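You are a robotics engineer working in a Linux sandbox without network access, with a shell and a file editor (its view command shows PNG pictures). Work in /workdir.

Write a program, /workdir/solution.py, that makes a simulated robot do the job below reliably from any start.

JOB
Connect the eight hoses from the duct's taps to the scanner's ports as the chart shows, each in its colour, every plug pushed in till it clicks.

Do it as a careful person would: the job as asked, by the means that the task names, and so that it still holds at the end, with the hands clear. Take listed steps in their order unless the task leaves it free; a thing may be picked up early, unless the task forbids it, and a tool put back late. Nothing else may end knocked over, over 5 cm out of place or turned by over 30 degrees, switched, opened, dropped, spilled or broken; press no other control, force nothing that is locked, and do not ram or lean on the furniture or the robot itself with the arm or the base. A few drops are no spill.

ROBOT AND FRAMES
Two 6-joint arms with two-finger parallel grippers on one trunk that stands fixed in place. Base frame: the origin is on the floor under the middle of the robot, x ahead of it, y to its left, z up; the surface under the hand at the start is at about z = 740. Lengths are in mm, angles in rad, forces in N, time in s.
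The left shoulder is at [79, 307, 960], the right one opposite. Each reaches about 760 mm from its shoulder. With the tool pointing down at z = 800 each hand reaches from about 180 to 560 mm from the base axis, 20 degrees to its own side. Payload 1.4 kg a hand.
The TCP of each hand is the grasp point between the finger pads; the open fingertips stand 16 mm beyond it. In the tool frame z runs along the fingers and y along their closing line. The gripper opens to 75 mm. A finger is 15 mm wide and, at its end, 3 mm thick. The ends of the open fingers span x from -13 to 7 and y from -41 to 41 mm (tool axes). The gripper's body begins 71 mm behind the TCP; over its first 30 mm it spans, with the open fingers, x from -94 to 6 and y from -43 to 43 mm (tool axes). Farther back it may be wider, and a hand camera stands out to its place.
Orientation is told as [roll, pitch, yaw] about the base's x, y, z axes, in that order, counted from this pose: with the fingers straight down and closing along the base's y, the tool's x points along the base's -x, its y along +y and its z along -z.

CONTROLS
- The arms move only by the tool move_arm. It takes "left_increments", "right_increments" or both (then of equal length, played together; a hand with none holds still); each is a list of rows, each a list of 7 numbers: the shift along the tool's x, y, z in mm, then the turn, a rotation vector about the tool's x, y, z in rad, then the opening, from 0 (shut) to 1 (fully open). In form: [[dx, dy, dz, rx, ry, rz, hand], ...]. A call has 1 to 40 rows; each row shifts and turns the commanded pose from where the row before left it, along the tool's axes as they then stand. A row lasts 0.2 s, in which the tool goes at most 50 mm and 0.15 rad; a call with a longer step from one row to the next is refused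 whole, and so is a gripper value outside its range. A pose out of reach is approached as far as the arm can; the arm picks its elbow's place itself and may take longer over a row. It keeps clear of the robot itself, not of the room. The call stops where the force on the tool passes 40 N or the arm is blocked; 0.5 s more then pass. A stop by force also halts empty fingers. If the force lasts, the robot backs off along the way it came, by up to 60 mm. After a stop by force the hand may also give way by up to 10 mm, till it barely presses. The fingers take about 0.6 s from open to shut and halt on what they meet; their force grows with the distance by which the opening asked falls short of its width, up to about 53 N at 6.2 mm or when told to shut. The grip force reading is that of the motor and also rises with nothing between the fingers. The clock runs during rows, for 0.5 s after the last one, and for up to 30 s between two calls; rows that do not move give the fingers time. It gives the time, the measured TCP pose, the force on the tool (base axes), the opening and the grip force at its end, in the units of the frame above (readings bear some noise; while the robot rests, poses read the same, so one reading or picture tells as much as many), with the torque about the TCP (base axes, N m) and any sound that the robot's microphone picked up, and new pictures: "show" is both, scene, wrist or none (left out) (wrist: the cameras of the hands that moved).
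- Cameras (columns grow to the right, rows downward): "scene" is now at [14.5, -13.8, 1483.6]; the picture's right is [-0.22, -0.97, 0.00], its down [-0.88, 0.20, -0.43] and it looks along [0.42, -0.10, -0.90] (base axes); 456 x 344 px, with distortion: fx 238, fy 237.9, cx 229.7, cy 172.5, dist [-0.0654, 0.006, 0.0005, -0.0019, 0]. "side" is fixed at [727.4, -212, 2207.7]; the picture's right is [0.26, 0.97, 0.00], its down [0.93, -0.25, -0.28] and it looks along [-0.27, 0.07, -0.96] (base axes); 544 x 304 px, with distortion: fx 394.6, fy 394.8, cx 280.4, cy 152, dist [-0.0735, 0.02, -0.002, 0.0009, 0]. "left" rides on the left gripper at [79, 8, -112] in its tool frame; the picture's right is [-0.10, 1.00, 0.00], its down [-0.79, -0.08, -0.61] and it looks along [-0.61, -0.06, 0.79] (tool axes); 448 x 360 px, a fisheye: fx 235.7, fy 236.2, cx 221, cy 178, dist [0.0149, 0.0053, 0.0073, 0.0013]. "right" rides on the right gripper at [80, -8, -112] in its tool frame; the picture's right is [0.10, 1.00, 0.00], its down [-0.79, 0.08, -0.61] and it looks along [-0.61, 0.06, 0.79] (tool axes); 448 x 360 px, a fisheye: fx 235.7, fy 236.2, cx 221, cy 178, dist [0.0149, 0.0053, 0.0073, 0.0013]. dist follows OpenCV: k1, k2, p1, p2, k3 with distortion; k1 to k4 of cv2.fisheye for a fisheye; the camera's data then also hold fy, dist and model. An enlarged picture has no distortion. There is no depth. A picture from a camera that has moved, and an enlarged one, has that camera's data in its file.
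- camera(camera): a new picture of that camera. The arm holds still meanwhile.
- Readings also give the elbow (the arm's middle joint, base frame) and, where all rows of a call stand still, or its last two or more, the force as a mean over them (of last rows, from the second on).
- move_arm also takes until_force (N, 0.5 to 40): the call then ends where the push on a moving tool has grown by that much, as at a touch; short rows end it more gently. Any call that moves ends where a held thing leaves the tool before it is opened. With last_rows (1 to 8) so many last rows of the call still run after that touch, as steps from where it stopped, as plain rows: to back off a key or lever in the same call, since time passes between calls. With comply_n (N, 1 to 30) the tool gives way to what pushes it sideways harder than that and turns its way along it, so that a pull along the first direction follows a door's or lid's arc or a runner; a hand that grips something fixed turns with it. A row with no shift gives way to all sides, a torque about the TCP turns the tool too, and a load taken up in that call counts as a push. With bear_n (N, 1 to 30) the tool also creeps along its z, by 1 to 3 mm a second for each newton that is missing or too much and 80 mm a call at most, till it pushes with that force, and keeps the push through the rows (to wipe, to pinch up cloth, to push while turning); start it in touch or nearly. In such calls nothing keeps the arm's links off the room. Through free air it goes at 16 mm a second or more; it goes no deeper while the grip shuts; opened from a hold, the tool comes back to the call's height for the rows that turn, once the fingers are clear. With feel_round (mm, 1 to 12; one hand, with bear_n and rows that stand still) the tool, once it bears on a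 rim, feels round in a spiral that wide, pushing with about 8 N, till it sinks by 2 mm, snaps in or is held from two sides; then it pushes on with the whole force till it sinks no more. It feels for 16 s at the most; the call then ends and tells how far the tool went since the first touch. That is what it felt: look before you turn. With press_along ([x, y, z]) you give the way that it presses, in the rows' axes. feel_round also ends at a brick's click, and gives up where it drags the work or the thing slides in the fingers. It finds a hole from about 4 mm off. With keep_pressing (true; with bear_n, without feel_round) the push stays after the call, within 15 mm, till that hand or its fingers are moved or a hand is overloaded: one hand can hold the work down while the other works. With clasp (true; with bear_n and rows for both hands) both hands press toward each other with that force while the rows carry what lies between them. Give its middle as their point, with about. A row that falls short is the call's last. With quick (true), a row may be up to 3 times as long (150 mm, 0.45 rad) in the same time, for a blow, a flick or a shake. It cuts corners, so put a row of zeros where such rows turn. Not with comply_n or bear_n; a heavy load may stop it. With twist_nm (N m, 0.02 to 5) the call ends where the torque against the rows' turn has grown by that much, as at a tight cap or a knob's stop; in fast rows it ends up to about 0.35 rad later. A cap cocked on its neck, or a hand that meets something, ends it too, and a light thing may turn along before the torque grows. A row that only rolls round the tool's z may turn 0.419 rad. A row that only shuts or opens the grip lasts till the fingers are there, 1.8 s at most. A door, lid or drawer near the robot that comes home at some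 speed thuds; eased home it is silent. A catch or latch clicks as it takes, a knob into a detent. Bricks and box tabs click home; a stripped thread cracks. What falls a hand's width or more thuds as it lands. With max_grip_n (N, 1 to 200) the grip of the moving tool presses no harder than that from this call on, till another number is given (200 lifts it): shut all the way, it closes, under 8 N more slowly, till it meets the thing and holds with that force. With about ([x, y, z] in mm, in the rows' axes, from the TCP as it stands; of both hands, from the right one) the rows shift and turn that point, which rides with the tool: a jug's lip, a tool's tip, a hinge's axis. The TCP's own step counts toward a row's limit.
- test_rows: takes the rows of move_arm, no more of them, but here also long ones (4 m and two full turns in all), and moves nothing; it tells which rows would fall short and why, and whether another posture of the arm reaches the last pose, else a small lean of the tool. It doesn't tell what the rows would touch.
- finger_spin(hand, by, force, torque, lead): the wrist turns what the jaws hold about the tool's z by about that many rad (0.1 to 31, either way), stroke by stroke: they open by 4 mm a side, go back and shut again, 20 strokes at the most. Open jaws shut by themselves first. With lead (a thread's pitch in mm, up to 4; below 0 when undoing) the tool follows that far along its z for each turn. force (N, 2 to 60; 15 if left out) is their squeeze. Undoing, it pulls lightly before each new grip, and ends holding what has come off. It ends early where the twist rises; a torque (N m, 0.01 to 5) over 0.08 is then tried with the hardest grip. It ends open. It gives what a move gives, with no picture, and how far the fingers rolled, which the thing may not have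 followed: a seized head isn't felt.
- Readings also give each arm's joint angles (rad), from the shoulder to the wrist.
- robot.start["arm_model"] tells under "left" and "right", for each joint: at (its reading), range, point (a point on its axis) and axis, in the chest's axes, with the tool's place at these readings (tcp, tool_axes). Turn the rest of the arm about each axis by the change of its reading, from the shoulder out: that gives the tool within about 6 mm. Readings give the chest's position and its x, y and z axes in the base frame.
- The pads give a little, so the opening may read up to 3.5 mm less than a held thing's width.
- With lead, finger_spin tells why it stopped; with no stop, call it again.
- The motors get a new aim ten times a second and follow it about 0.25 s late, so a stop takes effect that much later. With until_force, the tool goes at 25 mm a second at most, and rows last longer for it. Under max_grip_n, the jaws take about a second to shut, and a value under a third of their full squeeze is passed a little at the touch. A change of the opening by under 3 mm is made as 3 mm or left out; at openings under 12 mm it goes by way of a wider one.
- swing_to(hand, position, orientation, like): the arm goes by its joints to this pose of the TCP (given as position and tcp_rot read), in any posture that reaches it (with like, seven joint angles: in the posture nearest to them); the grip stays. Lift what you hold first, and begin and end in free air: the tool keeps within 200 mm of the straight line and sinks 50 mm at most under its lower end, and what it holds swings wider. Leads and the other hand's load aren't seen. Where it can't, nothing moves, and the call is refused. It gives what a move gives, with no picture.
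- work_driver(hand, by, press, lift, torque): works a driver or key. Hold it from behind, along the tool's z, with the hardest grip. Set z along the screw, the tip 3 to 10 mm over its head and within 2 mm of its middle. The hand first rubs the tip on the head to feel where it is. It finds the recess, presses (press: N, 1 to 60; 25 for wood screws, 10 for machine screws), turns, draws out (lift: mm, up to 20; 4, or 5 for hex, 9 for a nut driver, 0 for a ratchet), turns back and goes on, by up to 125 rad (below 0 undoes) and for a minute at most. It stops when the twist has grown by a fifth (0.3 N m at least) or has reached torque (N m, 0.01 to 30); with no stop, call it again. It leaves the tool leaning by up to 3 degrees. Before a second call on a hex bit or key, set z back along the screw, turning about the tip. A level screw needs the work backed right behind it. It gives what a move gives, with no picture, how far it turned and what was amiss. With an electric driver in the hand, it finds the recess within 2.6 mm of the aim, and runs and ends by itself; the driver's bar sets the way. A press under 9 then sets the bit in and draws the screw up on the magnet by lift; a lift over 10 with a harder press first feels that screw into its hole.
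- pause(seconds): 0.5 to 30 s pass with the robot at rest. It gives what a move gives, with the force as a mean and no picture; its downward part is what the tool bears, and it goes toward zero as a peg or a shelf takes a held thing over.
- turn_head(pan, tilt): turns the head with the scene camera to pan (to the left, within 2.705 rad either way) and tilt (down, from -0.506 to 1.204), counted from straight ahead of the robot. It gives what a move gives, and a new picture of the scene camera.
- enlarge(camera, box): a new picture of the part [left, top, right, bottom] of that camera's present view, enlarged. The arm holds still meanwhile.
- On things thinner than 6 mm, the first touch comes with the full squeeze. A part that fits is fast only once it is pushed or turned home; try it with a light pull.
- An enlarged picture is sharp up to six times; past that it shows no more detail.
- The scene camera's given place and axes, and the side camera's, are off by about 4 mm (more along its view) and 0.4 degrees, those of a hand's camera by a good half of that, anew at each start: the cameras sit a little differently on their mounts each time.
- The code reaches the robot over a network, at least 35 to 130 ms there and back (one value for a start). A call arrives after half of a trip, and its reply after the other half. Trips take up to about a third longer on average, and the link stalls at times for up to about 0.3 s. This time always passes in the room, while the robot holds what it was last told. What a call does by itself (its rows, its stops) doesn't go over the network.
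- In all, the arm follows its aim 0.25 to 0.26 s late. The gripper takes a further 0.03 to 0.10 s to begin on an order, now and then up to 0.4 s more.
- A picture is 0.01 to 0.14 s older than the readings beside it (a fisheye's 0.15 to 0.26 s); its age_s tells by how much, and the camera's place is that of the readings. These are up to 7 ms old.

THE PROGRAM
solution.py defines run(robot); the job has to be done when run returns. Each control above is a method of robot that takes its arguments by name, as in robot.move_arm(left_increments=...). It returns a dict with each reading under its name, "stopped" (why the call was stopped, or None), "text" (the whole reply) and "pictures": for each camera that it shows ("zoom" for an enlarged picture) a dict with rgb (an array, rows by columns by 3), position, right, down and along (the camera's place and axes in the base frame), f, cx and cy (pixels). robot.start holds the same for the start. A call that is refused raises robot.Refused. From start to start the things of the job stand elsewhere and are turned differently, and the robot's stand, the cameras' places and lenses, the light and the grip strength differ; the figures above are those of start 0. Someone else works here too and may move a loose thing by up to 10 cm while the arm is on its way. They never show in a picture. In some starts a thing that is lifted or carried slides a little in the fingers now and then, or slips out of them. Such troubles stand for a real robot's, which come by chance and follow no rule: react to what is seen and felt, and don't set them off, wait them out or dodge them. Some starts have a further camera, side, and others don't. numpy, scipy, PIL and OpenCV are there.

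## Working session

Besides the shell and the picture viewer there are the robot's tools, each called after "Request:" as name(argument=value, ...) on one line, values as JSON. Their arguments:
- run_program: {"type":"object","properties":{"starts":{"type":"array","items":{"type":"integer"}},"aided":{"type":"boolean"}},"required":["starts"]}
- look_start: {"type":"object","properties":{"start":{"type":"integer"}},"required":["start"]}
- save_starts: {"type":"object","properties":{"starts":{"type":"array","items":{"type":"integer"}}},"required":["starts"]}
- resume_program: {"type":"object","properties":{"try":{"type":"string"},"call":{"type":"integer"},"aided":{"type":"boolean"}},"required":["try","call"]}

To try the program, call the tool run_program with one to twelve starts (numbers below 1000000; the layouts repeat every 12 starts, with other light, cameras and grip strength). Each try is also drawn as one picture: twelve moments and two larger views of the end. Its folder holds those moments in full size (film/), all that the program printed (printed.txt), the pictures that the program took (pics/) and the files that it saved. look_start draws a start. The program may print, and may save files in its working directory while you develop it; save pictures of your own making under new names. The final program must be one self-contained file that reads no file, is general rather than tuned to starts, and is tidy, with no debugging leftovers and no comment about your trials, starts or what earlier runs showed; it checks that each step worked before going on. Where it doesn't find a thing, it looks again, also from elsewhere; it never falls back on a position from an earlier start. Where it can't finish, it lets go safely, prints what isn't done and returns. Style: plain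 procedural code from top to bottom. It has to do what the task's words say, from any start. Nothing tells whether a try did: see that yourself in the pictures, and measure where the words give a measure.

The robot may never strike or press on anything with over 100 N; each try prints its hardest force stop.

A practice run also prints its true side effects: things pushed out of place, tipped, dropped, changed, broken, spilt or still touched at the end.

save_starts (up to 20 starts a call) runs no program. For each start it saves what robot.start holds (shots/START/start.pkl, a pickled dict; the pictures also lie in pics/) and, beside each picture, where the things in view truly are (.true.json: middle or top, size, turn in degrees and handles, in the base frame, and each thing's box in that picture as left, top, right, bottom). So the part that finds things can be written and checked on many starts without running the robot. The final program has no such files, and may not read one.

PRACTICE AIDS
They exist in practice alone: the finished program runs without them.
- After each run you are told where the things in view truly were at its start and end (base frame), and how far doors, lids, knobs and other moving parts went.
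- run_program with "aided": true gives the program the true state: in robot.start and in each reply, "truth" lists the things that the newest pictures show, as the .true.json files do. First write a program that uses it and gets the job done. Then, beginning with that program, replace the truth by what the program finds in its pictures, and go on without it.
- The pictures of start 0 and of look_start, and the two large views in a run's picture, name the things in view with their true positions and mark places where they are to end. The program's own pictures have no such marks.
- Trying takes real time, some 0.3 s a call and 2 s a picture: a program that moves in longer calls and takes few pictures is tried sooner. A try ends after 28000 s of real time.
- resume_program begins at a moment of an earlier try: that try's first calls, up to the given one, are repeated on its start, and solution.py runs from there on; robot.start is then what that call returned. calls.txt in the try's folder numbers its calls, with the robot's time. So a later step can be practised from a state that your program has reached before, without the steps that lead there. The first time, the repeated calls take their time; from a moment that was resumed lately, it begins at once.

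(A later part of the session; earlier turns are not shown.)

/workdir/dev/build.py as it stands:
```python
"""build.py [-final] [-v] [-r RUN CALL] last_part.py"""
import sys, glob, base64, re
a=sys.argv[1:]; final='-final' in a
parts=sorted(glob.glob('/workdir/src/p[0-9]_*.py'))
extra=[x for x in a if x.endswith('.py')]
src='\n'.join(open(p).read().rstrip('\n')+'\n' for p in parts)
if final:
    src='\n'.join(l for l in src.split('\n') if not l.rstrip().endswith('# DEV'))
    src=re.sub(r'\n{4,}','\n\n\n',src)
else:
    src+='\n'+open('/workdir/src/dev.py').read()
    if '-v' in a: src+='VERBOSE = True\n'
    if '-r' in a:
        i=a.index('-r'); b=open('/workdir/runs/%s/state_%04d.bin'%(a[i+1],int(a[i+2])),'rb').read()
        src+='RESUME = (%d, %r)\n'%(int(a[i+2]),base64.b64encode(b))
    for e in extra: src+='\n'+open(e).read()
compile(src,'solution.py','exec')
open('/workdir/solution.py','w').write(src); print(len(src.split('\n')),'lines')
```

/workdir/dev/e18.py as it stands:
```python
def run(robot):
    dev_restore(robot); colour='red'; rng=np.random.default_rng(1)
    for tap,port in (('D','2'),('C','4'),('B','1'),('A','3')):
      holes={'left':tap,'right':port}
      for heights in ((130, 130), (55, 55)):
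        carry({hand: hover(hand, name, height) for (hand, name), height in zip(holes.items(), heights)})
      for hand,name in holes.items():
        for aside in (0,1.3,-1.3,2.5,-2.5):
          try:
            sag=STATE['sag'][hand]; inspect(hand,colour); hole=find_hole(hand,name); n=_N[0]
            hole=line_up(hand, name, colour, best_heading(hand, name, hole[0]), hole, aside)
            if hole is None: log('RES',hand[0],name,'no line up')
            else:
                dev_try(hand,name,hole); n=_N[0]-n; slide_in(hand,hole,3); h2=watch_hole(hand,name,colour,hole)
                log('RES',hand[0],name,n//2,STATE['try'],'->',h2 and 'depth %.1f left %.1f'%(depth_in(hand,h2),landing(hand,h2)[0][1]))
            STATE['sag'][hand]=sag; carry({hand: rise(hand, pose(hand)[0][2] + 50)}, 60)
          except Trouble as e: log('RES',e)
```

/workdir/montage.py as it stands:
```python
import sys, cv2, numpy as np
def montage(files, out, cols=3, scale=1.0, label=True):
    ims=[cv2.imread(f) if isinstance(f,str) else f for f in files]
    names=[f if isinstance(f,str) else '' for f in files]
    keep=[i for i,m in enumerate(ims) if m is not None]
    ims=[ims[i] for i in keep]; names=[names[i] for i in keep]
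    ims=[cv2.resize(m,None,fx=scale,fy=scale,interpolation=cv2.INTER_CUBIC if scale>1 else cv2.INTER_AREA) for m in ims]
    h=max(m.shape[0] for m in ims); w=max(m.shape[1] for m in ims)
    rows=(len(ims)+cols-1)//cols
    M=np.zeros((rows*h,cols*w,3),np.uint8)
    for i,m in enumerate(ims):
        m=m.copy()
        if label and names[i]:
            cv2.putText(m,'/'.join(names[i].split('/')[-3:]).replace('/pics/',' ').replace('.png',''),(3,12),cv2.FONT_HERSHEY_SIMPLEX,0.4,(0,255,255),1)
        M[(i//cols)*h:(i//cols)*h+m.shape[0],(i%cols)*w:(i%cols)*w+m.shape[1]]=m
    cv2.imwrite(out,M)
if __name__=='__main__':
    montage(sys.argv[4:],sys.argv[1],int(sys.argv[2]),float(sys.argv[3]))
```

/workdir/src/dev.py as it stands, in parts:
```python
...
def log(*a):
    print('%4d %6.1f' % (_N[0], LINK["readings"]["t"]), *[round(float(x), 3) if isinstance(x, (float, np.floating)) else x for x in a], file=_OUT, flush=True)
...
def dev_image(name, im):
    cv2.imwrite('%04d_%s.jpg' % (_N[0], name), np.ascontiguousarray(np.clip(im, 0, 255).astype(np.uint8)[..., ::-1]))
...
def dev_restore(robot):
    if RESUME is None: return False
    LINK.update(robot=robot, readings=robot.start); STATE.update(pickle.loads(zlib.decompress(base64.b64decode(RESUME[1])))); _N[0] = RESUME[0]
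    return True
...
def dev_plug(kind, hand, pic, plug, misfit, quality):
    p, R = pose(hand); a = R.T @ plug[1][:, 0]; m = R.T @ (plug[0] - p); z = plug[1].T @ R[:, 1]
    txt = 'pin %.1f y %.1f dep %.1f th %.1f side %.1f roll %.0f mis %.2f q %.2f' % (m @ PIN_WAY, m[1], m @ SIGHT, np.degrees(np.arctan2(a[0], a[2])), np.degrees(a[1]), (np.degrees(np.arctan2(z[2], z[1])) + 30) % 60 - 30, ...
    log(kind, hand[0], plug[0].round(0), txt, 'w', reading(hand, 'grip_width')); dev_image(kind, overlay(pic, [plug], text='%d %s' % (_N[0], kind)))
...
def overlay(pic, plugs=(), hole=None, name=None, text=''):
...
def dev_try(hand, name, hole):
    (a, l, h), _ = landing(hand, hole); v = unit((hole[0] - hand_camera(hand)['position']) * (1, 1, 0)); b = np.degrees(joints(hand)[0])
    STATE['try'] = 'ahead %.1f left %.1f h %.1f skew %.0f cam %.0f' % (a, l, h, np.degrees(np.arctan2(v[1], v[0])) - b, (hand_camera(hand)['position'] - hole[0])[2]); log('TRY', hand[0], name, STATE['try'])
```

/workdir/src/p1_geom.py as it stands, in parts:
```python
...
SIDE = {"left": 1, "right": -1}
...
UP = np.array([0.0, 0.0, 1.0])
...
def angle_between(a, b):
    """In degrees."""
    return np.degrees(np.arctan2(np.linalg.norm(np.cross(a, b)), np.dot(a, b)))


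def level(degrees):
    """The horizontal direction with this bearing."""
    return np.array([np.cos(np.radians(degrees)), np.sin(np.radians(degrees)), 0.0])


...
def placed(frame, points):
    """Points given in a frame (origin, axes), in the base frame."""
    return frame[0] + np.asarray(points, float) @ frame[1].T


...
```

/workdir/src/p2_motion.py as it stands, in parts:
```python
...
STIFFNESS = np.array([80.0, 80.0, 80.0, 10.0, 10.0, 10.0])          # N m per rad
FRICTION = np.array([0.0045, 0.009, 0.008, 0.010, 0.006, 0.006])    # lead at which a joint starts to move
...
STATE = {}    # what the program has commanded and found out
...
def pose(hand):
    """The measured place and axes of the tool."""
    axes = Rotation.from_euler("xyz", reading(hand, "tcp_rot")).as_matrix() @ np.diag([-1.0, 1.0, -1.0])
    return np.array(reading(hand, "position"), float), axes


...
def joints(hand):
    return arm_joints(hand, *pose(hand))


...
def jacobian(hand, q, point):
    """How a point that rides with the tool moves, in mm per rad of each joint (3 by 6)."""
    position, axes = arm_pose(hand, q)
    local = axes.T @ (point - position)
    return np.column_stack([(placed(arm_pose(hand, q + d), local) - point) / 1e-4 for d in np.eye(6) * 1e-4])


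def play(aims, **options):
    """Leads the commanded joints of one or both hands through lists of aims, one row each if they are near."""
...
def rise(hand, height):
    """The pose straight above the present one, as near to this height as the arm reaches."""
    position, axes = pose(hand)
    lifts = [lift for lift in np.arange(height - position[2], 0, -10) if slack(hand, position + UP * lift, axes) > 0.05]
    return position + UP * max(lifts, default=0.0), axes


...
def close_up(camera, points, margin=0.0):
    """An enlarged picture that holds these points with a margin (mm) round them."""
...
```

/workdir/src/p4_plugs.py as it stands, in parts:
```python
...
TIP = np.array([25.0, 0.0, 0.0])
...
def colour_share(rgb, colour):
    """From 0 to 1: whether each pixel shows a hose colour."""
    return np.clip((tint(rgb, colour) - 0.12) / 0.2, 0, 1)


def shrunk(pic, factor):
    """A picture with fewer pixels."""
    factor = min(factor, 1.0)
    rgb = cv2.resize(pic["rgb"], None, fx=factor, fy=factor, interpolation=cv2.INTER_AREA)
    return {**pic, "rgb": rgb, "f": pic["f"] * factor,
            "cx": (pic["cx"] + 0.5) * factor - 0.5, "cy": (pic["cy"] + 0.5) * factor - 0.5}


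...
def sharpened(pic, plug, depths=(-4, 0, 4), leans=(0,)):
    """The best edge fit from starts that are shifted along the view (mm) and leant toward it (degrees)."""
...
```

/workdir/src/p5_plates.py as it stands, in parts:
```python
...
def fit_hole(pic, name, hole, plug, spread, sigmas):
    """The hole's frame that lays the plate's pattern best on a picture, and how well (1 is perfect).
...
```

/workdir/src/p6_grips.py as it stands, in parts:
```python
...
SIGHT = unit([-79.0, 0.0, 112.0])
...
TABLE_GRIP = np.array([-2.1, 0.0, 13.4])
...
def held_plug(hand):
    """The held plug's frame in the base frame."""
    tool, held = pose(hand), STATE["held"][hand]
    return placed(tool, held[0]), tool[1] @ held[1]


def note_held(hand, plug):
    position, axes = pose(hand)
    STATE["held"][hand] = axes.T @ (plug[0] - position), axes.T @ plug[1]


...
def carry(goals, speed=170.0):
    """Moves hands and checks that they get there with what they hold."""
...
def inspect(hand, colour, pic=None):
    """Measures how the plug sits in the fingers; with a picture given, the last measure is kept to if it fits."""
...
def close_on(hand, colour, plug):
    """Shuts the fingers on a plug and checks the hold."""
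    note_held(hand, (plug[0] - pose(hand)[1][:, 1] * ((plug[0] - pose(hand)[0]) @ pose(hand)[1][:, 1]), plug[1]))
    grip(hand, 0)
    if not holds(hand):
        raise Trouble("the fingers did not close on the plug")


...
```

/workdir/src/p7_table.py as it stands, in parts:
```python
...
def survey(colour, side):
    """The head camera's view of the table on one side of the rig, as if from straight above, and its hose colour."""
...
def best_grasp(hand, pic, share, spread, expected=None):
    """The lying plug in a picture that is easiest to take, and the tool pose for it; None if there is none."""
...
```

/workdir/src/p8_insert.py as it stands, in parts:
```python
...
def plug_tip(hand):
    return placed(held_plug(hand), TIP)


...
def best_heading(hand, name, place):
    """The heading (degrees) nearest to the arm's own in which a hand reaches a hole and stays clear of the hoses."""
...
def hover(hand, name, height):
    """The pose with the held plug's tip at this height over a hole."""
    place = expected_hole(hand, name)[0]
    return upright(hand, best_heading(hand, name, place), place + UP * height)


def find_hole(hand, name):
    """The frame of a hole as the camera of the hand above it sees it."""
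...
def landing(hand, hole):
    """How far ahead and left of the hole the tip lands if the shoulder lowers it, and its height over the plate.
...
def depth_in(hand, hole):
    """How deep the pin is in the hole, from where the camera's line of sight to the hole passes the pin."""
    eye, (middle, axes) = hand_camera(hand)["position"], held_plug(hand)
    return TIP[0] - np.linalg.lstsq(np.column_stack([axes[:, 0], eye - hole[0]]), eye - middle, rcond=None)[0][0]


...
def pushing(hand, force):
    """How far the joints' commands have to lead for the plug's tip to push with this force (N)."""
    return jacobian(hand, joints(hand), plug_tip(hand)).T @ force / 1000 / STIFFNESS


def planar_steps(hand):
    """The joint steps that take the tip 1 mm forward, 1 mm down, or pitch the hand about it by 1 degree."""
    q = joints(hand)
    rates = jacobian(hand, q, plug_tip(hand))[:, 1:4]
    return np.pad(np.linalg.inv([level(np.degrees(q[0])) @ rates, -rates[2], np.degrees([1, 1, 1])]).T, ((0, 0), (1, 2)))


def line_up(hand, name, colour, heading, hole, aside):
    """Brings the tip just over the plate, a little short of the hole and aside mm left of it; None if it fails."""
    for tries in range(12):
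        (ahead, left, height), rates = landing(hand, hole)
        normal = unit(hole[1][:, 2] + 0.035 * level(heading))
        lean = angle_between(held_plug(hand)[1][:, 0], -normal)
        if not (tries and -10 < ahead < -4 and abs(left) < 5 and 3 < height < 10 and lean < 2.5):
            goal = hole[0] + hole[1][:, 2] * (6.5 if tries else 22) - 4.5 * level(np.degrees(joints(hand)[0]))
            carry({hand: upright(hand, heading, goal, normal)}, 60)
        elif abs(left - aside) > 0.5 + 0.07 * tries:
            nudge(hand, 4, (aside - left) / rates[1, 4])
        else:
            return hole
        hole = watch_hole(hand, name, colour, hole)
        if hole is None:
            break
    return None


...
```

View /workdir/tmp/m.png

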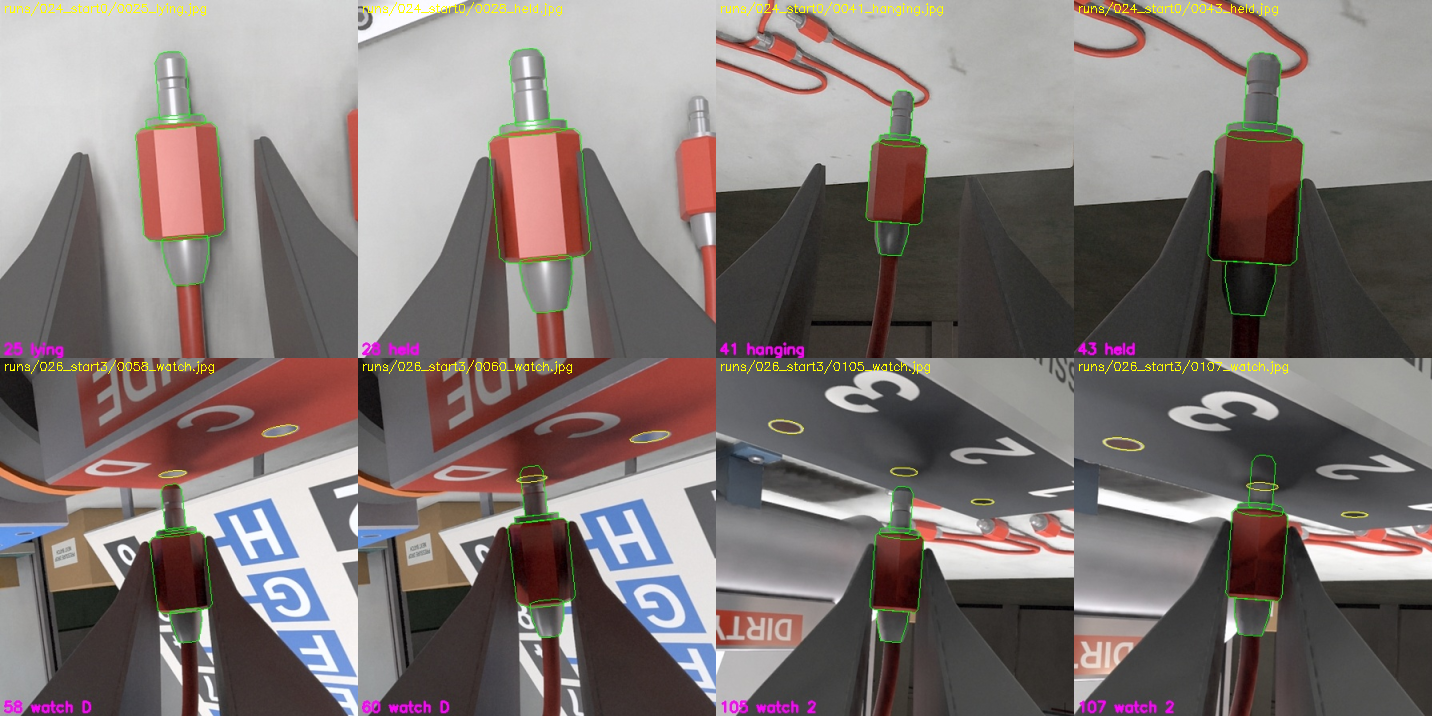

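```bash
cd /workdir; cat > dev/e19.py <<'EOF'
def show(tag,hand,name,colour,hole,look=True):
    a=landing(hand,hole)[0]; txt=''
    if look:
        keep=STATE['held'][hand]
        pic = close_up(hand, [hole[0], placed(held_plug(hand), -0.4 * TIP)], 30)
        plug,q=sharpened(pic,held_plug(hand),(0,),(-4,0,4)); note_held(hand,plug); p=STATE['held'][hand][1][:,0]
        seen,score=fit_hole(pic,name,hole,plug,[3,3,0.01,0.4,0.4,0.1],(2.5,1.2,0.6))
        txt='| seen %s depth %.1f th %.1f lean %.1f q %.2f s %.2f'%(landing(hand,seen)[0].round(1),depth_in(hand,seen),np.degrees(np.arctan2(p[0],p[2])),angle_between(plug[1][:,0],-seen[1][:,2]),q,score)
        dev_image('step', overlay(pic,[plug],seen,name,'%d %s'%(_N[0],tag))); STATE['held'][hand]=keep
    log('STEP',tag,a.round(1),'lag',np.round(1000*(STATE['aim'][hand]-joints(hand)-STATE['sag'][hand])).astype(int),txt)
def run(robot):
    dev_restore(robot); colour='red'
    for tap,port in (('D','2'),('C','4'),('B','1')):
      holes={'left':tap,'right':port}
      for heights in ((130, 130), (55, 55)):
        carry({hand: hover(hand, name, height) for (hand, name), height in zip(holes.items(), heights)})
      hand,name='left',tap
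      for rep in range(2):
        sag=STATE['sag'][hand]; inspect(hand,colour); hole=find_hole(hand,name)
        hole=line_up(hand, name, colour, best_heading(hand, name, hole[0]), hole, 1.0)
        if hole is not None:
            dev_try(hand,name,hole)
            (ahead, _, height), rates = landing(hand, hole)
            forward, down, pitch = planar_steps(hand); load = pushing(hand, -hole[1][:, 2])
            if not rep:
                J=jacobian(hand,joints(hand),plug_tip(hand)); B=np.array([level(np.degrees(joints(hand)[0])),level(np.degrees(joints(hand)[0])+90),UP])
                log('STEP K',np.linalg.inv(B@J@np.diag(1/STIFFNESS/1000)@J.T@B.T).round(2).tolist(),'fwd',(1000*forward).round(1),'down',(1000*down).round(1),'load',(1000*load).round(1))
            start = STATE["aim"][hand].copy()
            start[1] = joints(hand)[1] + STATE["sag"][hand][1] + FRICTION[1] - height / rates[2, 1]
            play({hand:[start,start,start+1.2*load,start+2*load]}); show('touch',hand,name,colour,hole)
            touch=landing(hand,hole)[0]
            for way in np.arange(1.5,10,1.5):
                play({hand:[start+2*load+forward*way]}); show('way %.1f'%way,hand,name,colour,hole)
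                if landing(hand,hole)[0][2]<touch[2]-1.5: break
            for force in (4,6,6):
                rest=joints(hand)+STATE['sag'][hand]; play({hand:[rest+force*load/2,rest+force*load+down,rest+force*load+down]}); show('push %d'%force,hand,name,colour,hole)
            rest=joints(hand)+STATE['sag'][hand]; play({hand:[rest+2*load,rest+0.5*load]}); show('ease',hand,name,colour,hole)
        STATE['sag'][hand]=sag; carry({hand: rise(hand, pose(hand)[0][2] + 50)}, 60)
EOF
sed -i 's/normal = unit(hole\[1\]\[:, 2\] + 0.035 \* level(heading))/normal = hole[1][:, 2]/' src/p8_insert.py
python3 dev/build.py -r 024_start3 44 dev/e19.py
```

```text
1452 lines
```

Request:
resume_program(try="024_start3", call=44, aided=true)

```text
start 3: the program ran to its end; ended at 202 s after 152 calls; force stops 0; side effects: red test hose a is still touched; red test hose b is still touched; red test hose is still touched; picture: runs/027_start3/film.png
truly, at the start (base frame, mm): red test hose middle [278.0, 264.0, 744.0]; red hose plug middle [293.0, 163.0, 747.0], turned -159.0 degrees; red hose plug middle [332.0, 177.0, 747.0], turned -160.0 degrees; red test hose middle [415.0, 199.0, 744.0]; red hose plug middle [451.0, 103.0, 747.0], turned -147.0 degrees; red hose plug middle [486.0, 125.0, 747.0], turned -147.0 degrees; red test hose middle [495.0, 337.0, 744.0]; red hose plug middle [464.0, 240.0, 747.0], turned 175.0 degrees; red hose plug middle [506.0, 234.0, 747.0], turned 175.0 degrees; red test hose middle [563.0, 312.0, 744.0]; red hose plug middle [563.0, 211.0, 747.0], turned -169.0 degrees; red hose plug middle [593.0, 215.0, 747.0], turned -174.0 degrees; blue test hose middle [344.0, -445.0, 744.0]; blue hose plug middle [299.0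, -353.0, 747.0], turned 14.0 degrees; blue hose plug middle [340.0, -343.0, 747.0], turned 14.0 degrees; blue test hose middle [460.0, -414.0, 744.0]
truly, at the end (base frame, mm): red test hose middle [461.0, 40.0, 962.0]; red hose plug middle [389.0, 41.0, 857.0], turned 44.0 degrees; red hose plug middle [552.0, 36.0, 913.0], turned 53.0 degrees; red test hose middle [415.0, 199.0, 744.0]; red hose plug middle [451.0, 103.0, 747.0], turned -147.0 degrees; red hose plug middle [486.0, 125.0, 747.0], turned -147.0 degrees; red test hose middle [495.0, 337.0, 744.0]; red hose plug middle [464.0, 240.0, 747.0], turned 175.0 degrees; red hose plug middle [506.0, 234.0, 747.0], turned 175.0 degrees; red test hose middle [563.0, 312.0, 744.0]; red hose plug middle [563.0, 211.0, 747.0], turned -169.0 degrees; red hose plug middle [593.0, 215.0, 747.0], turned -174.0 degrees; blue test hose middle [344.0, -445.0, 744.0]; blue hose plug middle [299.0, -353.0, 747.0], turned 14.0 degrees; blue hose plug middle [340.0, -343.0, 747.0], turned 14.0 degrees; blue test hose middle [460.0, -414.0, 744.0]
```

```bash
cd /workdir; grep -E "STEP|TRY|held l" runs/027_start3/out.txt | cut -c1-200
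```

```text
  47   66.3 held l [555. -45. 940.] pin 4.0 y -0.1 dep 13.8 th 56.8 side -1.7 roll -0 mis 0.13 q 0.89 w 14.3
  54   73.0 TRY l D ahead -6.4 left 0.4 h 5.0 skew -18 cam 24
  54   73.0 STEP K [[0.71, -0.08, -0.42], [-0.08, 0.13, 0.05], [-0.42, 0.05, 0.35]] fwd [ 0.   3.4 -5.9  2.5  0.   0. ] down [ 0.   1.8  1.4 -3.2  0.   0. ] load [-0.   7.2  5.1 18.7  1.6  0.1]
  56   74.6 STEP touch [-5.7  0.8 -1.7] lag [ 5 19 16 33  5 -2] | seen [-5.7  1.7 -0.6] depth 1.6 th 56.2 lean 0.2 q 0.84 s 0.80
  58   76.0 STEP way 1.5 [-5.3  0.8 -3.3] lag [ 5 21  8 38  3 -2] | seen [-4.1  1.6 -2. ] depth 2.8 th 54.3 lean 2.0 q 0.82 s 0.79
  60   77.8 STEP push 4 [-5.5 -0.5 -3.8] lag [ 2 30 21 72  5 -1] | seen [-4.4  1.7 -2.2] depth 3.0 th 55.1 lean 1.2 q 0.84 s 0.79
  62   79.5 STEP push 6 [-5.6 -0.4 -5.6] lag [  0  41  35 103   9   1] | seen [-5.1  2.  -2.9] depth 3.9 th 55.7 lean 0.3 q 0.80 s 0.78
  64   81.3 STEP push 6 [-5.4  0.  -6.1] lag [ -1  43  36 104   9   0] | seen [-4.9  2.  -3.1] depth 4.0 th 55.4 lean 0.4 q 0.82 s 0.78
  66   83.0 STEP ease [-4.8 -0.1 -3.6] lag [ 1  5 10  1 -1  0] | seen [-3.6  1.5 -3.3] depth 4.0 th 55.0 lean 0.9 q 0.81 s 0.79
  68   85.6 held l [551. -45. 915.] pin 4.0 y -0.1 dep 13.9 th 55.7 side -1.7 roll 1 mis 0.13 q 0.90 w 14.3
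  77   93.6 TRY l D ahead -5.8 left 1.3 h 5.5 skew -19 cam 26
  79   95.3 STEP touch [-6.1  1.4 -1.5] lag [ 4 22 13 33 -2 -3] | seen [-5.6  1.7 -0.6] depth 1.7 th 55.1 lean 0.3 q 0.87 s 0.82
  81   96.6 STEP way 1.5 [-5.8  1.4 -2.3] lag [ 5 25  5 37 -4 -3] | seen [-5.   2.  -1.6] depth 2.5 th 54.9 lean 0.4 q 0.80 s 0.81
  83   97.8 STEP way 3.0 [-5.5  1.5 -2.8] lag [ 5 29 -4 42 -4 -3] | seen [-4.7  1.9 -1.8] depth 2.7 th 54.1 lean 1.1 q 0.81 s 0.80
  85   99.1 STEP way 4.5 [-5.2  1.7 -3.1] lag [ 4 31 -6 37 -3 -2] | seen [-4.4  1.8 -2.1] depth 3.0 th 54.5 lean 0.7 q 0.83 s 0.80
  87  100.8 STEP push 4 [-5.7 -0.1 -3.8] lag [ 3 31 19 72  5 -1] | seen [-4.4  1.8 -2.2] depth 3.0 th 54.1 lean 1.1 q 0.82 s 0.80
  89  102.7 STEP push 6 [-5.7 -0.3 -5.1] lag [  1  42  34 104   7  -1] | seen [-4.5  1.9 -2.7] depth 3.6 th 54.6 lean 0.4 q 0.79 s 0.80
  91  104.4 STEP push 6 [-5.6 -0.2 -5.6] lag [ -1  44  34 104  11   0] | seen [-4.3  1.9 -3.1] depth 4.0 th 54.0 lean 0.8 q 0.82 s 0.80
  93  106.2 STEP ease [-5.   0.2 -3.3] lag [-2  6  5  9  5  1] | seen [-3.4  1.4 -3.3] depth 4.0 th 54.3 lean 0.7 q 0.82 s 0.80
  97  112.1 held l [559. -13. 942.] pin 3.9 y -0.2 dep 13.8 th 55.1 side -1.1 roll 1 mis 0.17 q 0.88 w 13.9
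 102  118.0 TRY l C ahead -7.3 left 0.8 h 7.0 skew -4 cam 31
 102  118.0 STEP K [[0.7, -0.01, -0.44], [-0.01, 0.12, 0.0], [-0.44, 0.0, 0.38]] fwd [ 0.   3.3 -5.6  2.2  0.   0. ] down [ 0.   1.8  1.5 -3.3  0.   0. ] load [-0.1  7.   5.  18.5 -0.1  0. ]
 104  119.7 STEP touch [-6.9  0.6 -0.9] lag [ 4 22 11 38 -6  4] | seen [-7.1  0.9  0.6] depth 0.7 th 55.7 lean 1.1 q 0.88 s 0.87
 106  121.0 STEP way 1.5 [-6.7  0.5 -0.8] lag [ 4 27  2 45 -6  4] | seen [-6.9  0.9  0.6] depth 0.7 th 55.8 lean 1.1 q 0.86 s 0.87
 108  122.4 STEP way 3.0 [-6.4  0.7 -0.8] lag [ 4 30 -2 43 -6  4] | seen [-6.8  0.9  0.6] depth 0.7 th 56.4 lean 1.8 q 0.86 s 0.87
 110  123.8 STEP way 4.5 [-5.9  0.5 -0.9] lag [ 3 32 -3 38 -2  5] | seen [-6.4  0.9  0.6] depth 0.7 th 57.4 lean 2.9 q 0.87 s 0.87
 112  125.2 STEP way 6.0 [-4.1  0.1 -1.2] lag [ 4 31 -1 38 -3  4] | seen [-6.   0.9  0.5] depth 0.7 th 60.0 lean 5.5 q 0.88 s 0.87
 114  126.5 STEP way 7.5 [-2.1 -0.2 -3.3] lag [ 4 27 -3 42 -1  3] | seen [-1.6  0.1 -1.7] depth 2.0 th 56.7 lean 2.3 q 0.78 s 0.85
 116  128.3 STEP push 4 [-2.4 -1.4 -4.1] lag [ 1 29 21 70  2  1] | seen [-2.5  0.1 -2. ] depth 2.6 th 58.1 lean 3.7 q 0.82 s 0.84
 118  129.9 STEP push 6 [-2.5 -1.6 -5.3] lag [  0  42  31 109  -1   0] | seen [-4.1  0.2 -2.5] depth 3.3 th 58.9 lean 4.7 q 0.79 s 0.83
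 120  131.6 STEP push 6 [-2.4 -1.6 -5.8] lag [  0  43  31 110   0   0] | seen [-3.5  0.2 -2.9] depth 3.6 th 58.0 lean 3.7 q 0.83 s 0.82
 122  133.1 STEP ease [-1.8 -1.8 -3.8] lag [ 1  6  3 13 -3 -1] | seen [-2.9  0.1 -3.2] depth 3.8 th 58.7 lean 4.3 q 0.81 s 0.84
 124  135.6 held l [553.  -6. 917.] pin 3.8 y -0.2 dep 14.3 th 57.2 side 0.0 roll 1 mis 0.15 q 0.88 w 13.6
 133  143.4 TRY l C ahead -6.0 left 1.2 h 5.9 skew -3 cam 23
 135  145.1 STEP touch [-6.5  1.3 -0.7] lag [ 0 24 12 41  4  4] | seen [-6.1  1.9  0.6] depth 0.3 th 57.2 lean 0.2 q 0.88 s 0.83
 137  146.4 STEP way 1.5 [-6.3  2.  -0.8] lag [-1 28  4 44  3  4] | seen [-5.9  1.9  0.5] depth 0.3 th 57.2 lean 0.2 q 0.91 s 0.84
 139  147.8 STEP way 3.0 [-4.7  1.3 -1.9] lag [-1 25  9 37  7  4] | seen [-5.2  1.6  0.1] depth 0.7 th 58.7 lean 1.8 q 0.84 s 0.83
 141  149.2 STEP way 4.5 [-4.1  0.8 -3.7] lag [-1 25  2 42 11  4] | seen [-3.8  0.3 -2.5] depth 3.1 th 57.1 lean 0.5 q 0.80 s 0.82
 143  151.2 STEP push 4 [-4.6  0.1 -4.4] lag [ 1 29 22 70 -2 -1] | seen [-4.4  0.3 -2.4] depth 3.1 th 57.0 lean 0.5 q 0.82 s 0.81
 145  153.0 STEP push 6 [-4.8 -0.5 -5.4] lag [  1  42  32 111  -2  -1] | seen [-4.2  0.6 -4.6] depth 5.4 th 57.4 lean 3.3 q 0.83 s 0.34
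 147  154.8 STEP push 6 [-4.8 -1.  -5.4] lag [  0  44  29 117   0   1] | seen [-4.4  0.4 -4.5] depth 5.3 th 57.6 lean 3.2 q 0.80 s 0.32
 149  156.5 STEP ease [-3.8 -0.8 -3.1] lag [ 0  5  5 13 -2  1] | seen [-2.7  0.1 -3. ] depth 3.5 th 56.9 lean 0.2 q 0.81 s 0.82
 153  162.6 held l [560.  29. 938.] pin 3.6 y -0.1 dep 14.5 th 57.7 side -0.1 roll 1 mis 0.12 q 0.87 w 13.3
 158  168.6 TRY l B ahead -6.1 left 1.0 h 8.3 skew -19 cam 24
 158  168.6 STEP K [[0.8, -0.12, -0.5], [-0.12, 0.15, 0.08], [-0.5, 0.08, 0.42]] fwd [ 0.   3.2 -5.2  2.   0.   0. ] down [ 0.   2.1  1.3 -3.4  0.   0. ] load [-0.   6.7  4.9 19.   1.9 -0. ]
 160  170.3 STEP touch [-6.1  1.3 -0.9] lag [ 3 21 11 39  0  4] | seen [-5.9  1.3  0.1] depth 0.8 th 57.1 lean 0.5 q 0.88 s 0.78
 162  171.7 STEP way 1.5 [-5.7  1.6 -1.4] lag [ 2 24  5 43  0  4] | seen [-5.9  1.6 -0.5] depth 1.3 th 57.3 lean 0.5 q 0.85 s 0.76
 164  173.0 STEP way 3.0 [-5.2  1.6 -3. ] lag [ 2 24 -3 49 -1  4] | seen [-4.5  1.8 -2.3] depth 3.0 th 56.0 lean 1.5 q 0.81 s 0.74
 166  174.8 STEP push 4 [-5.4  0.7 -3.9] lag [ 2 28 22 70  7 -1] | seen [-3.8  1.6 -2.2] depth 2.8 th 54.7 lean 2.8 q 0.83 s 0.73
 168  176.6 STEP push 6 [-5.6  0.9 -5.2] lag [  0  40  29 112  11   0] | seen [-4.6  2.  -2.8] depth 3.5 th 55.5 lean 2.0 q 0.81 s 0.72
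 170  178.3 STEP push 6 [-5.5  1.  -5.5] lag [  1  42  31 111   8   1] | seen [-4.8  2.  -3. ] depth 3.7 th 55.5 lean 1.9 q 0.82 s 0.72
 172  179.9 STEP ease [-4.8  1.1 -3.4] lag [-2  5  5 12  5  0] | seen [-3.1  1.4 -3.1] depth 3.6 th 54.9 lean 2.6 q 0.82 s 0.73
 174  182.4 held l [552.  36. 918.] pin 4.0 y -0.2 dep 14.9 th 55.8 side 0.0 roll 1 mis 0.11 q 0.88 w 13.3
 181  188.7 TRY l B ahead -6.1 left 0.6 h 7.8 skew -18 cam 28
 183  190.6 STEP touch [-5.9  0.7 -1.7] lag [-1 20 14 34  6  4] | seen [-5.9  1.4 -0.4] depth 1.4 th 55.5 lean 0.5 q 0.83 s 0.79
 185  192.0 STEP way 1.5 [-5.7  1.1 -2.3] lag [-2 23  7 37  4  4] | seen [-2.8  1.1 -1.2] depth 1.8 th 51.1 lean 4.3 q 0.84 s 0.78
 187  193.3 STEP way 3.0 [-5.3  1.3 -3.5] lag [-2 23  6 32  3  4] | seen [-3.8  1.4 -2.2] depth 3.0 th 52.5 lean 2.7 q 0.79 s 0.78
 189  195.0 STEP push 4 [-5.5  2.2 -3.9] lag [-2 29 20 70  9  1] | seen [-4.7  1.7 -2.2] depth 3.2 th 53.4 lean 1.8 q 0.82 s 0.77
 191  196.7 STEP push 6 [-5.9  1.8 -5.2] lag [  1  41  31 105  10   0] | seen [-4.2  1.7 -2.7] depth 3.6 th 53.4 lean 1.7 q 0.80 s 0.77
 193  198.4 STEP push 6 [-5.9  1.7 -5.4] lag [  0  42  31 108  11   0] | seen [-4.1  1.7 -2.8] depth 3.6 th 52.3 lean 2.8 q 0.83 s 0.77
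 195  199.9 STEP ease [-5.   1.6 -3.4] lag [ 0  5  3 14  2  0] | seen [-3.3  1.3 -3.1] depth 3.8 th 53.0 lean 2.2 q 0.80 s 0.77
```

```bash
cd /workdir; python3 - <<'EOF'
s=open('dev/e19.py').read()
s=s.replace("(('D','2'),('C','4'),('B','1'))","(('D','2'),('C','4'))")
s=s.replace("      hand,name='left',tap\n      for rep in range(2):","      rep=1\n      for hand,name in holes.items():")
s=s.replace("for force in (4,6,6):","for force in (3,5,7,9,11,13,15):")
s=s.replace("hole, 1.0)","hole, 1.0*(hand=='left'))")
s=s.replace("show('way %.1f'%way,hand,name,colour,hole)","show('way %.1f'%way,hand,name,colour,hole,False)")
open('dev/e20.py','w').write(s)
EOF
python3 dev/build.py -r 024_start3 44 dev/e20.py; python3 montage.py tmp/m.png 4 0.8 runs/027_start3/00{56,58,64,66}_step.jpg runs/027_start3/0{112,114,120,122}_step.jpg
```

```text
1452 lines
```

Request:
resume_program(try="024_start3", call=44, aided=true)

```text
start 3: the program crashed; ended at 129 s after 65 calls; force stops 0; side effects: red test hose a is still touched; red test hose is still touched; picture: runs/028_start3/film.png
truly, at the start (base frame, mm): red test hose middle [278.0, 264.0, 744.0]; red hose plug middle [293.0, 163.0, 747.0], turned -159.0 degrees; red hose plug middle [332.0, 177.0, 747.0], turned -160.0 degrees; red test hose middle [415.0, 199.0, 744.0]; red hose plug middle [451.0, 103.0, 747.0], turned -147.0 degrees; red hose plug middle [486.0, 125.0, 747.0], turned -147.0 degrees; red test hose middle [495.0, 337.0, 744.0]; red hose plug middle [464.0, 240.0, 747.0], turned 175.0 degrees; red hose plug middle [506.0, 234.0, 747.0], turned 175.0 degrees; red test hose middle [563.0, 312.0, 744.0]; red hose plug middle [563.0, 211.0, 747.0], turned -169.0 degrees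; red hose plug middle [593.0, 215.0, 747.0], turned -174.0 degrees; blue test hose middle [344.0, -445.0, 744.0]; blue hose plug middle [299.0, -353.0, 747.0], turned 14.0 degrees; blue hose plug middle [340.0, -343.0, 747.0], turned 14.0 degrees; blue test hose middle [460.0, -414.0, 744.0]
truly, at the end (base frame, mm): red test hose middle [419.0, -109.0, 929.0]; red hose plug middle [383.0, -53.0, 909.0], turned 41.0 degrees; red hose plug middle [411.0, -147.0, 793.0], turned -152.0 degrees; red test hose middle [415.0, 199.0, 744.0]; red hose plug middle [451.0, 103.0, 747.0], turned -147.0 degrees; red hose plug middle [486.0, 125.0, 747.0], turned -147.0 degrees; red test hose middle [495.0, 337.0, 744.0]; red hose plug middle [464.0, 240.0, 747.0], turned 175.0 degrees; red hose plug middle [506.0, 234.0, 747.0], turned 175.0 degrees; red test hose middle [563.0, 312.0, 744.0]; red hose plug middle [563.0, 211.0, 747.0], turned -169.0 degrees; red hose plug middle [593.0, 215.0, 747.0], turned -174.0 degrees; blue test hose middle [344.0, -445.0, 744.0]; blue hose plug middle [299.0, -353.0, 747.0], turned 14.0 degrees; blue hose plug middle [340.0, -343.0, 747.0], turned 14.0 degrees; blue test hose middle [460.0, -414.0, 744.0]
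Traceback (most recent call last):
  File "solution.py", line 1429, in run
    carry({hand: hover(hand, name, height) for (hand, name), height in zip(holes.items(), heights)})
    ~~~~~^^^^^^^^^^^^^^^^^^^^^^^^^^^^^^^^^^^^^^^^^^^^^^^^^^^^^^^^^^^^^^^^^^^^^^^^^^^^^^^^^^^^^^^^^^^
  File "solution.py", line 856, in carry
    raise Trouble("an arm was held up")
<run_path>.Trouble: an arm was held up
```

```bash
cd /workdir; grep -E "STEP|TRY|held [lr] |!!" runs/028_start3/out.txt | cut -c1-200
```

```text
  47   66.3 held l [555. -46. 939.] pin 3.9 y -0.1 dep 13.8 th 56.9 side -1.6 roll 0 mis 0.13 q 0.90 w 14.3
  52   71.6 TRY l D ahead -4.8 left 0.5 h 7.7 skew -19 cam 27
  54   73.3 STEP touch [-4.6  2.1 -2.7] lag [-1 20 13 37  6 -3] | seen [-4.3  1.6 -1.7] depth 2.4 th 55.8 lean 0.4 q 0.80 s 0.81
  55   74.7 STEP way 1.5 [-4.3  1.2 -3. ] lag [ 2 23  9 35  2 -3] 
  56   75.5 STEP way 3.0 [-4.1  1.  -3.5] lag [ 1 27  1 40  4 -3] 
  57   76.3 STEP way 4.5 [-4.1  0.9 -3.5] lag [ 1 30 -1 32  6 -2] 
  58   77.1 STEP way 6.0 [-3.9  1.1 -3.9] lag [ 1 33 -3 28  6 -2] 
  59   77.9 STEP way 7.5 [-3.7  1.8 -4.2] lag [ 0 35 -5 22  3 -3] 
  60   78.7 STEP way 9.0 [-2.8  1.  -4.4] lag [ 0 36 -3 17  7 -2] 
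  62   79.8 STEP push 3 [-3.2  1.2 -4.5] lag [ 0 24 17 50  4  0] | seen [-3.8  1.7 -2.8] depth 3.6 th 57.9 lean 3.1 q 0.83 s 0.84
  64   81.5 STEP push 5 [-3.1  0.4 -5.4] lag [ 1 36 29 89  7 -2] | seen [-4.2  1.8 -2.8] depth 3.7 th 58.1 lean 3.3 q 0.81 s 0.83
  66   83.3 STEP push 7 [-3.5  0.9 -6.4] lag [ -1  52  36 126  11   0] | seen [-5.2  2.2 -3. ] depth 4.0 th 58.7 lean 4.0 q 0.83 s 0.83
  67   83.3   !! move_arm ['stopped in row 4 (left hand): the arm was blocked; the commanded pose is now the measured one']
  68   85.6 STEP push 9 [-2.5  1.  -4. ] lag [ 3 -5  4  0  1 -4] | seen [-3.1  1.3 -3.8] depth 4.4 th 58.2 lean 3.3 q 0.79 s 0.83
  69   85.6   !! move_arm ['stopped in row 5 (left hand): the arm was blocked; the commanded pose is now the measured one']
  70   88.2 STEP push 11 [-2.5  0.9 -6.8] lag [ 3 -5  4  0  1 -4] | seen [-3.1  1.5 -6.5] depth 7.2 th 57.7 lean 3.1 q 0.79 s 0.81
  71   88.2   !! move_arm ['stopped in row 5 (left hand): the arm was blocked; the commanded pose is now the measured one']
  72   90.8 STEP push 13 [-2.5  0.8 -7.3] lag [ 3 -5  4  0  1 -4] | seen [-2.7  1.4 -6.9] depth 7.5 th 57.8 lean 3.0 q 0.80 s 0.79
  73   90.8   !! move_arm ['stopped in row 5 (left hand): the arm was blocked; the commanded pose is now the measured one']
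  74   93.4 STEP push 15 [-2.3  0.7 -7.5] lag [ 3 -5  4  0  1 -4] | seen [-2.4  1.3 -7. ] depth 7.6 th 57.5 lean 2.9 q 0.81 s 0.79
  76   94.9 STEP ease [-2.4  0.5 -7.4] lag [ 1  4  3  8 -2 -1] | seen [-2.6  1.4 -7. ] depth 7.6 th 57.6 lean 3.0 q 0.80 s 0.79
  78   97.3 held r [385.   5. 868.] pin 5.7 y -0.0 dep 12.5 th 53.5 side -0.1 roll -28 mis 0.06 q 0.87 w 13.0
  85  104.3 TRY r 2 ahead -7.3 left -0.4 h 5.0 skew 2 cam 37
  87  106.0 STEP touch [-7.2 -0.6  0. ] lag [-2 19 15 32  1  3] | seen [-7.4 -1.8  0.9] depth 0.9 th 53.0 lean 1.0 q 0.90 s 0.97
  88  107.3 STEP way 1.5 [-7.1 -0.4  0.1] lag [-3 23  9 34  2  3] 
  89  108.1 STEP way 3.0 [-7.  -0.7  0. ] lag [-2 26  3 37  1  3] 
  90  108.9 STEP way 4.5 [-6.1 -0.9 -0.3] lag [-1 27 -1 40  0  2] 
  91  109.7 STEP way 6.0 [-3.3  0.2 -2.7] lag [-1 18  2 44 -7  3] 
  93  110.9 STEP push 3 [-3.3  1.4 -2.8] lag [-2 20 15 44  3  2] | seen [-3.7  0.1 -1.8] depth 2.9 th 53.5 lean 1.6 q 0.80 s 0.97
  95  112.6 STEP push 5 [-3.6  2.3 -3.5] lag [ 1 30 19 84  1 -1] | seen [-4.   0.1 -1.8] depth 3.0 th 53.0 lean 1.0 q 0.81 s 0.97
  97  114.5 STEP push 7 [-3.7  2.8 -4.4] lag [  2  39  30 116   3   0] | seen [-3.7  0.2 -1.9] depth 3.0 th 51.6 lean 0.4 q 0.81 s 0.96
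  99  116.2 STEP push 9 [-3.1  2.4 -7.2] lag [  4  43  37 157   4  -2] | seen [-2.6  2.9 -8.5] depth 9.9 th 53.9 lean 3.1 q 0.78 s 0.07
 101  118.3 STEP push 11 [ -3.    4.2 -10.2] lag [ -2  55  44 190  12   5] | seen [-3.6  5.4 -8. ] depth 9.7 th 53.4 lean 3.5 q 0.79 s 0.12
 103  120.2 STEP push 13 [ -2.8   4.8 -11.6] lag [  1  69  52 226  14   1] | seen [-3.7  5.9 -9.1] depth 10.8 th 52.7 lean 3.1 q 0.73 s 0.04
 104  120.2   !! move_arm ['stopped in row 5 (right hand): the arm was blocked; the commanded pose is now the measured one']
 105  122.9 STEP push 15 [-0.6  2.3 -8.1] lag [0 0 5 6 2 3] | seen [-0.5  0.4 -7.6] depth 8.4 th 53.3 lean 1.5 q 0.71 s 0.97
 107  124.6 STEP ease [-0.5  2.4 -8.2] lag [ 1  2  4  5 -2  0] | seen [-0.4  0.4 -7.6] depth 8.3 th 53.0 lean 1.2 q 0.72 s 0.97
 109  127.2   !! move_arm ['stopped in row 6 (left hand): the held thing left the tool; the commanded pose is now the measured one']
```

View /workdir/tmp/m.png

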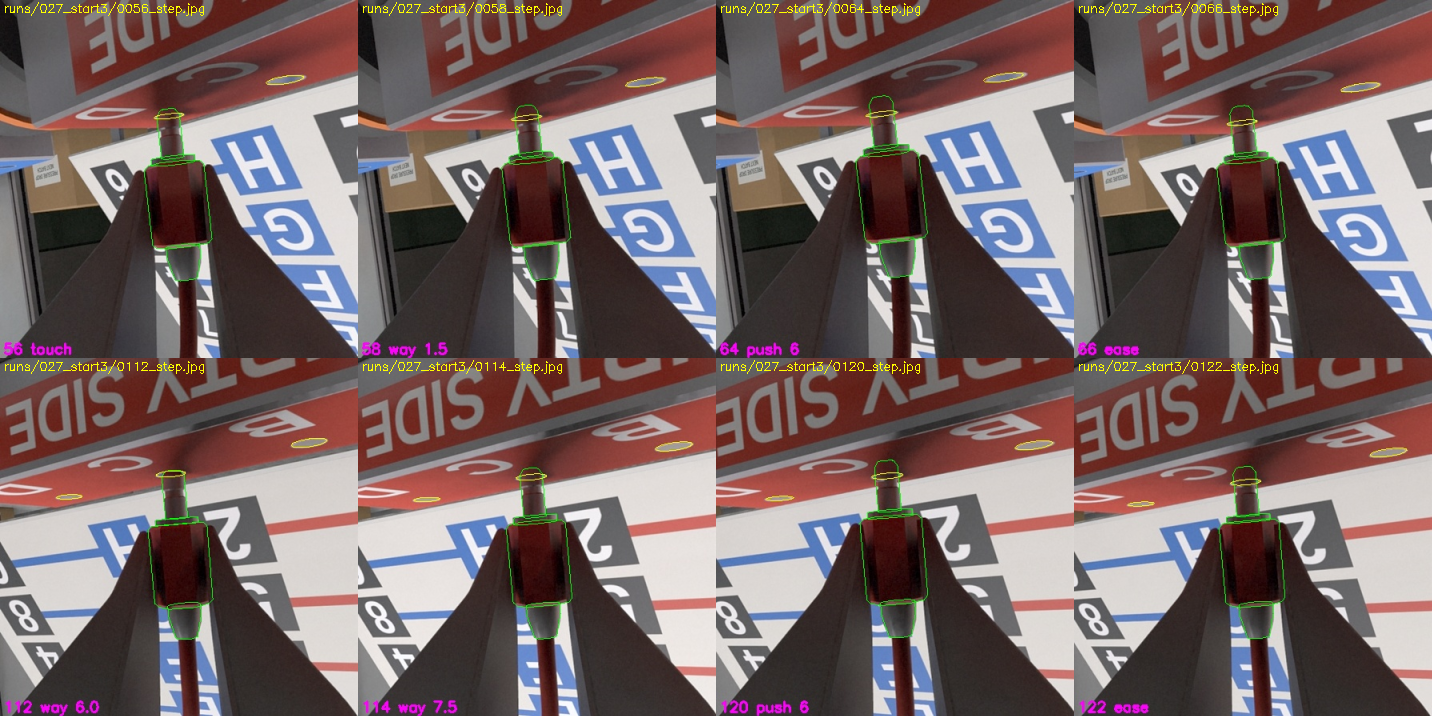

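```bash
cd /workdir; ls runs/024_start3/*.bin; cat > dev/e21.py <<'EOF'
def run(robot):
    dev_restore(robot); colour='red'; hand='left'
    pic, share = survey(colour, SIDE[hand])
    _,plug,tool = best_grasp(hand, pic, share, [3, 3, 0.01, 0.01, 0.01, 15])
    STATE["opening"][hand] = 50 / 75
    above = tool[0] - 70 * tool[1] @ SIGHT
    carry({hand: (above + UP * 50, tool[1])})
    for standoff in (70, 20, 3, 0, -2, -4, -6, -8):
        STATE["opening"][hand] = (50 if standoff > 30 else 32) / 75
        carry({hand: (tool[0] - standoff * tool[1] @ SIGHT, tool[1])}, 120)
        pic = close_up(hand, plug[0], 70 if standoff > 30 else 34)
        small = shrunk(pic, 3.5 * np.linalg.norm(plug[0] - pic["position"]) / pic["f"])
        choice = best_grasp(hand, small, colour_share(small["rgb"], colour), [4, 4, 5, 4, 4, 15], plug[0])
        plug = choice[1]
        if standoff < 30:
            plug, quality = sharpened(pic, plug)
            dev_plug("lying", hand, pic, plug, standoff, quality)
            log('lag',np.round(1000*(STATE['aim'][hand]-joints(hand)-STATE['sag'][hand])).astype(int), pose(hand)[0], STATE['sag'][hand]*1000)
        if standoff>0: tool = plug[0] - choice[2][1] @ TABLE_GRIP, choice[2][1]
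    close_on(hand, colour, plug)
    carry({hand: rise(hand, pose(hand)[0][2] + 110)}, 100)
    inspect(hand, colour)
EOF
python3 dev/build.py -r 024_start3 13 dev/e21.py
```

```text
runs/024_start3/state_0013.bin
runs/024_start3/state_0044.bin
1436 lines
```

Request:
resume_program(try="024_start3", call=13, aided=true)

```text
start 3: the program crashed; ended at 20 s after 8 calls; force stops 0; side effects: none; picture: runs/029_start3/film.png
truly, at the start (base frame, mm): red test hose middle [278.0, 264.0, 744.0]; red hose plug middle [293.0, 163.0, 747.0], turned -159.0 degrees; red hose plug middle [332.0, 177.0, 747.0], turned -160.0 degrees; red test hose middle [415.0, 199.0, 744.0]; red hose plug middle [451.0, 103.0, 747.0], turned -147.0 degrees; red hose plug middle [486.0, 125.0, 747.0], turned -147.0 degrees; red test hose middle [495.0, 337.0, 744.0]; red hose plug middle [464.0, 240.0, 747.0], turned 175.0 degrees; red hose plug middle [506.0, 234.0, 747.0], turned 175.0 degrees; red test hose middle [563.0, 312.0, 744.0]; red hose plug middle [563.0, 211.0, 747.0], turned -169.0 degrees; red hose plug middle [593.0, 215.0, 747.0], turned -174.0 degrees; blue test hose middle [344.0, -445.0, 744.0]; blue hose plug middle [299.0, -353.0, 747.0], turned 14.0 degrees; blue hose plug middle [340.0, -343.0, 747.0], turned 14.0 degrees; blue test hose middle [460.0, -414.0, 744.0]
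truly, at the end (base frame, mm): red test hose middle [278.0, 264.0, 744.0]; red hose plug middle [293.0, 163.0, 747.0], turned -159.0 degrees; red hose plug middle [332.0, 177.0, 747.0], turned -160.0 degrees; red test hose middle [415.0, 199.0, 744.0]; red hose plug middle [451.0, 103.0, 747.0], turned -147.0 degrees; red hose plug middle [486.0, 125.0, 747.0], turned -147.0 degrees; red test hose middle [495.0, 337.0, 744.0]; red hose plug middle [464.0, 240.0, 747.0], turned 175.0 degrees; red hose plug middle [506.0, 234.0, 747.0], turned 175.0 degrees; red test hose middle [563.0, 312.0, 744.0]; red hose plug middle [563.0, 211.0, 747.0], turned -169.0 degrees; red hose plug middle [593.0, 215.0, 747.0], turned -174.0 degrees; blue test hose middle [344.0, -445.0, 744.0]; blue hose plug middle [299.0, -353.0, 747.0], turned 14.0 degrees; blue hose plug middle [340.0, -343.0, 747.0], turned 14.0 degrees; blue test hose middle [460.0, -414.0, 744.0]
Traceback (most recent call last):
  File "solution.py", line 1427, in run
    plug = choice[1]
           ~~~~~~^^^
TypeError: 'NoneType' object is not subscriptable
```

```bash
cd /workdir; cat runs/029_start3/out.txt | cut -c1-200
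```

```text
  18   10.8 choices (328 180: 0.5) (462 243: 0.7) (289 165: 0.8) (504 237: 1.3) (561 213: 2.8) (591 218: 8.9)
  21   19.7 near []
```

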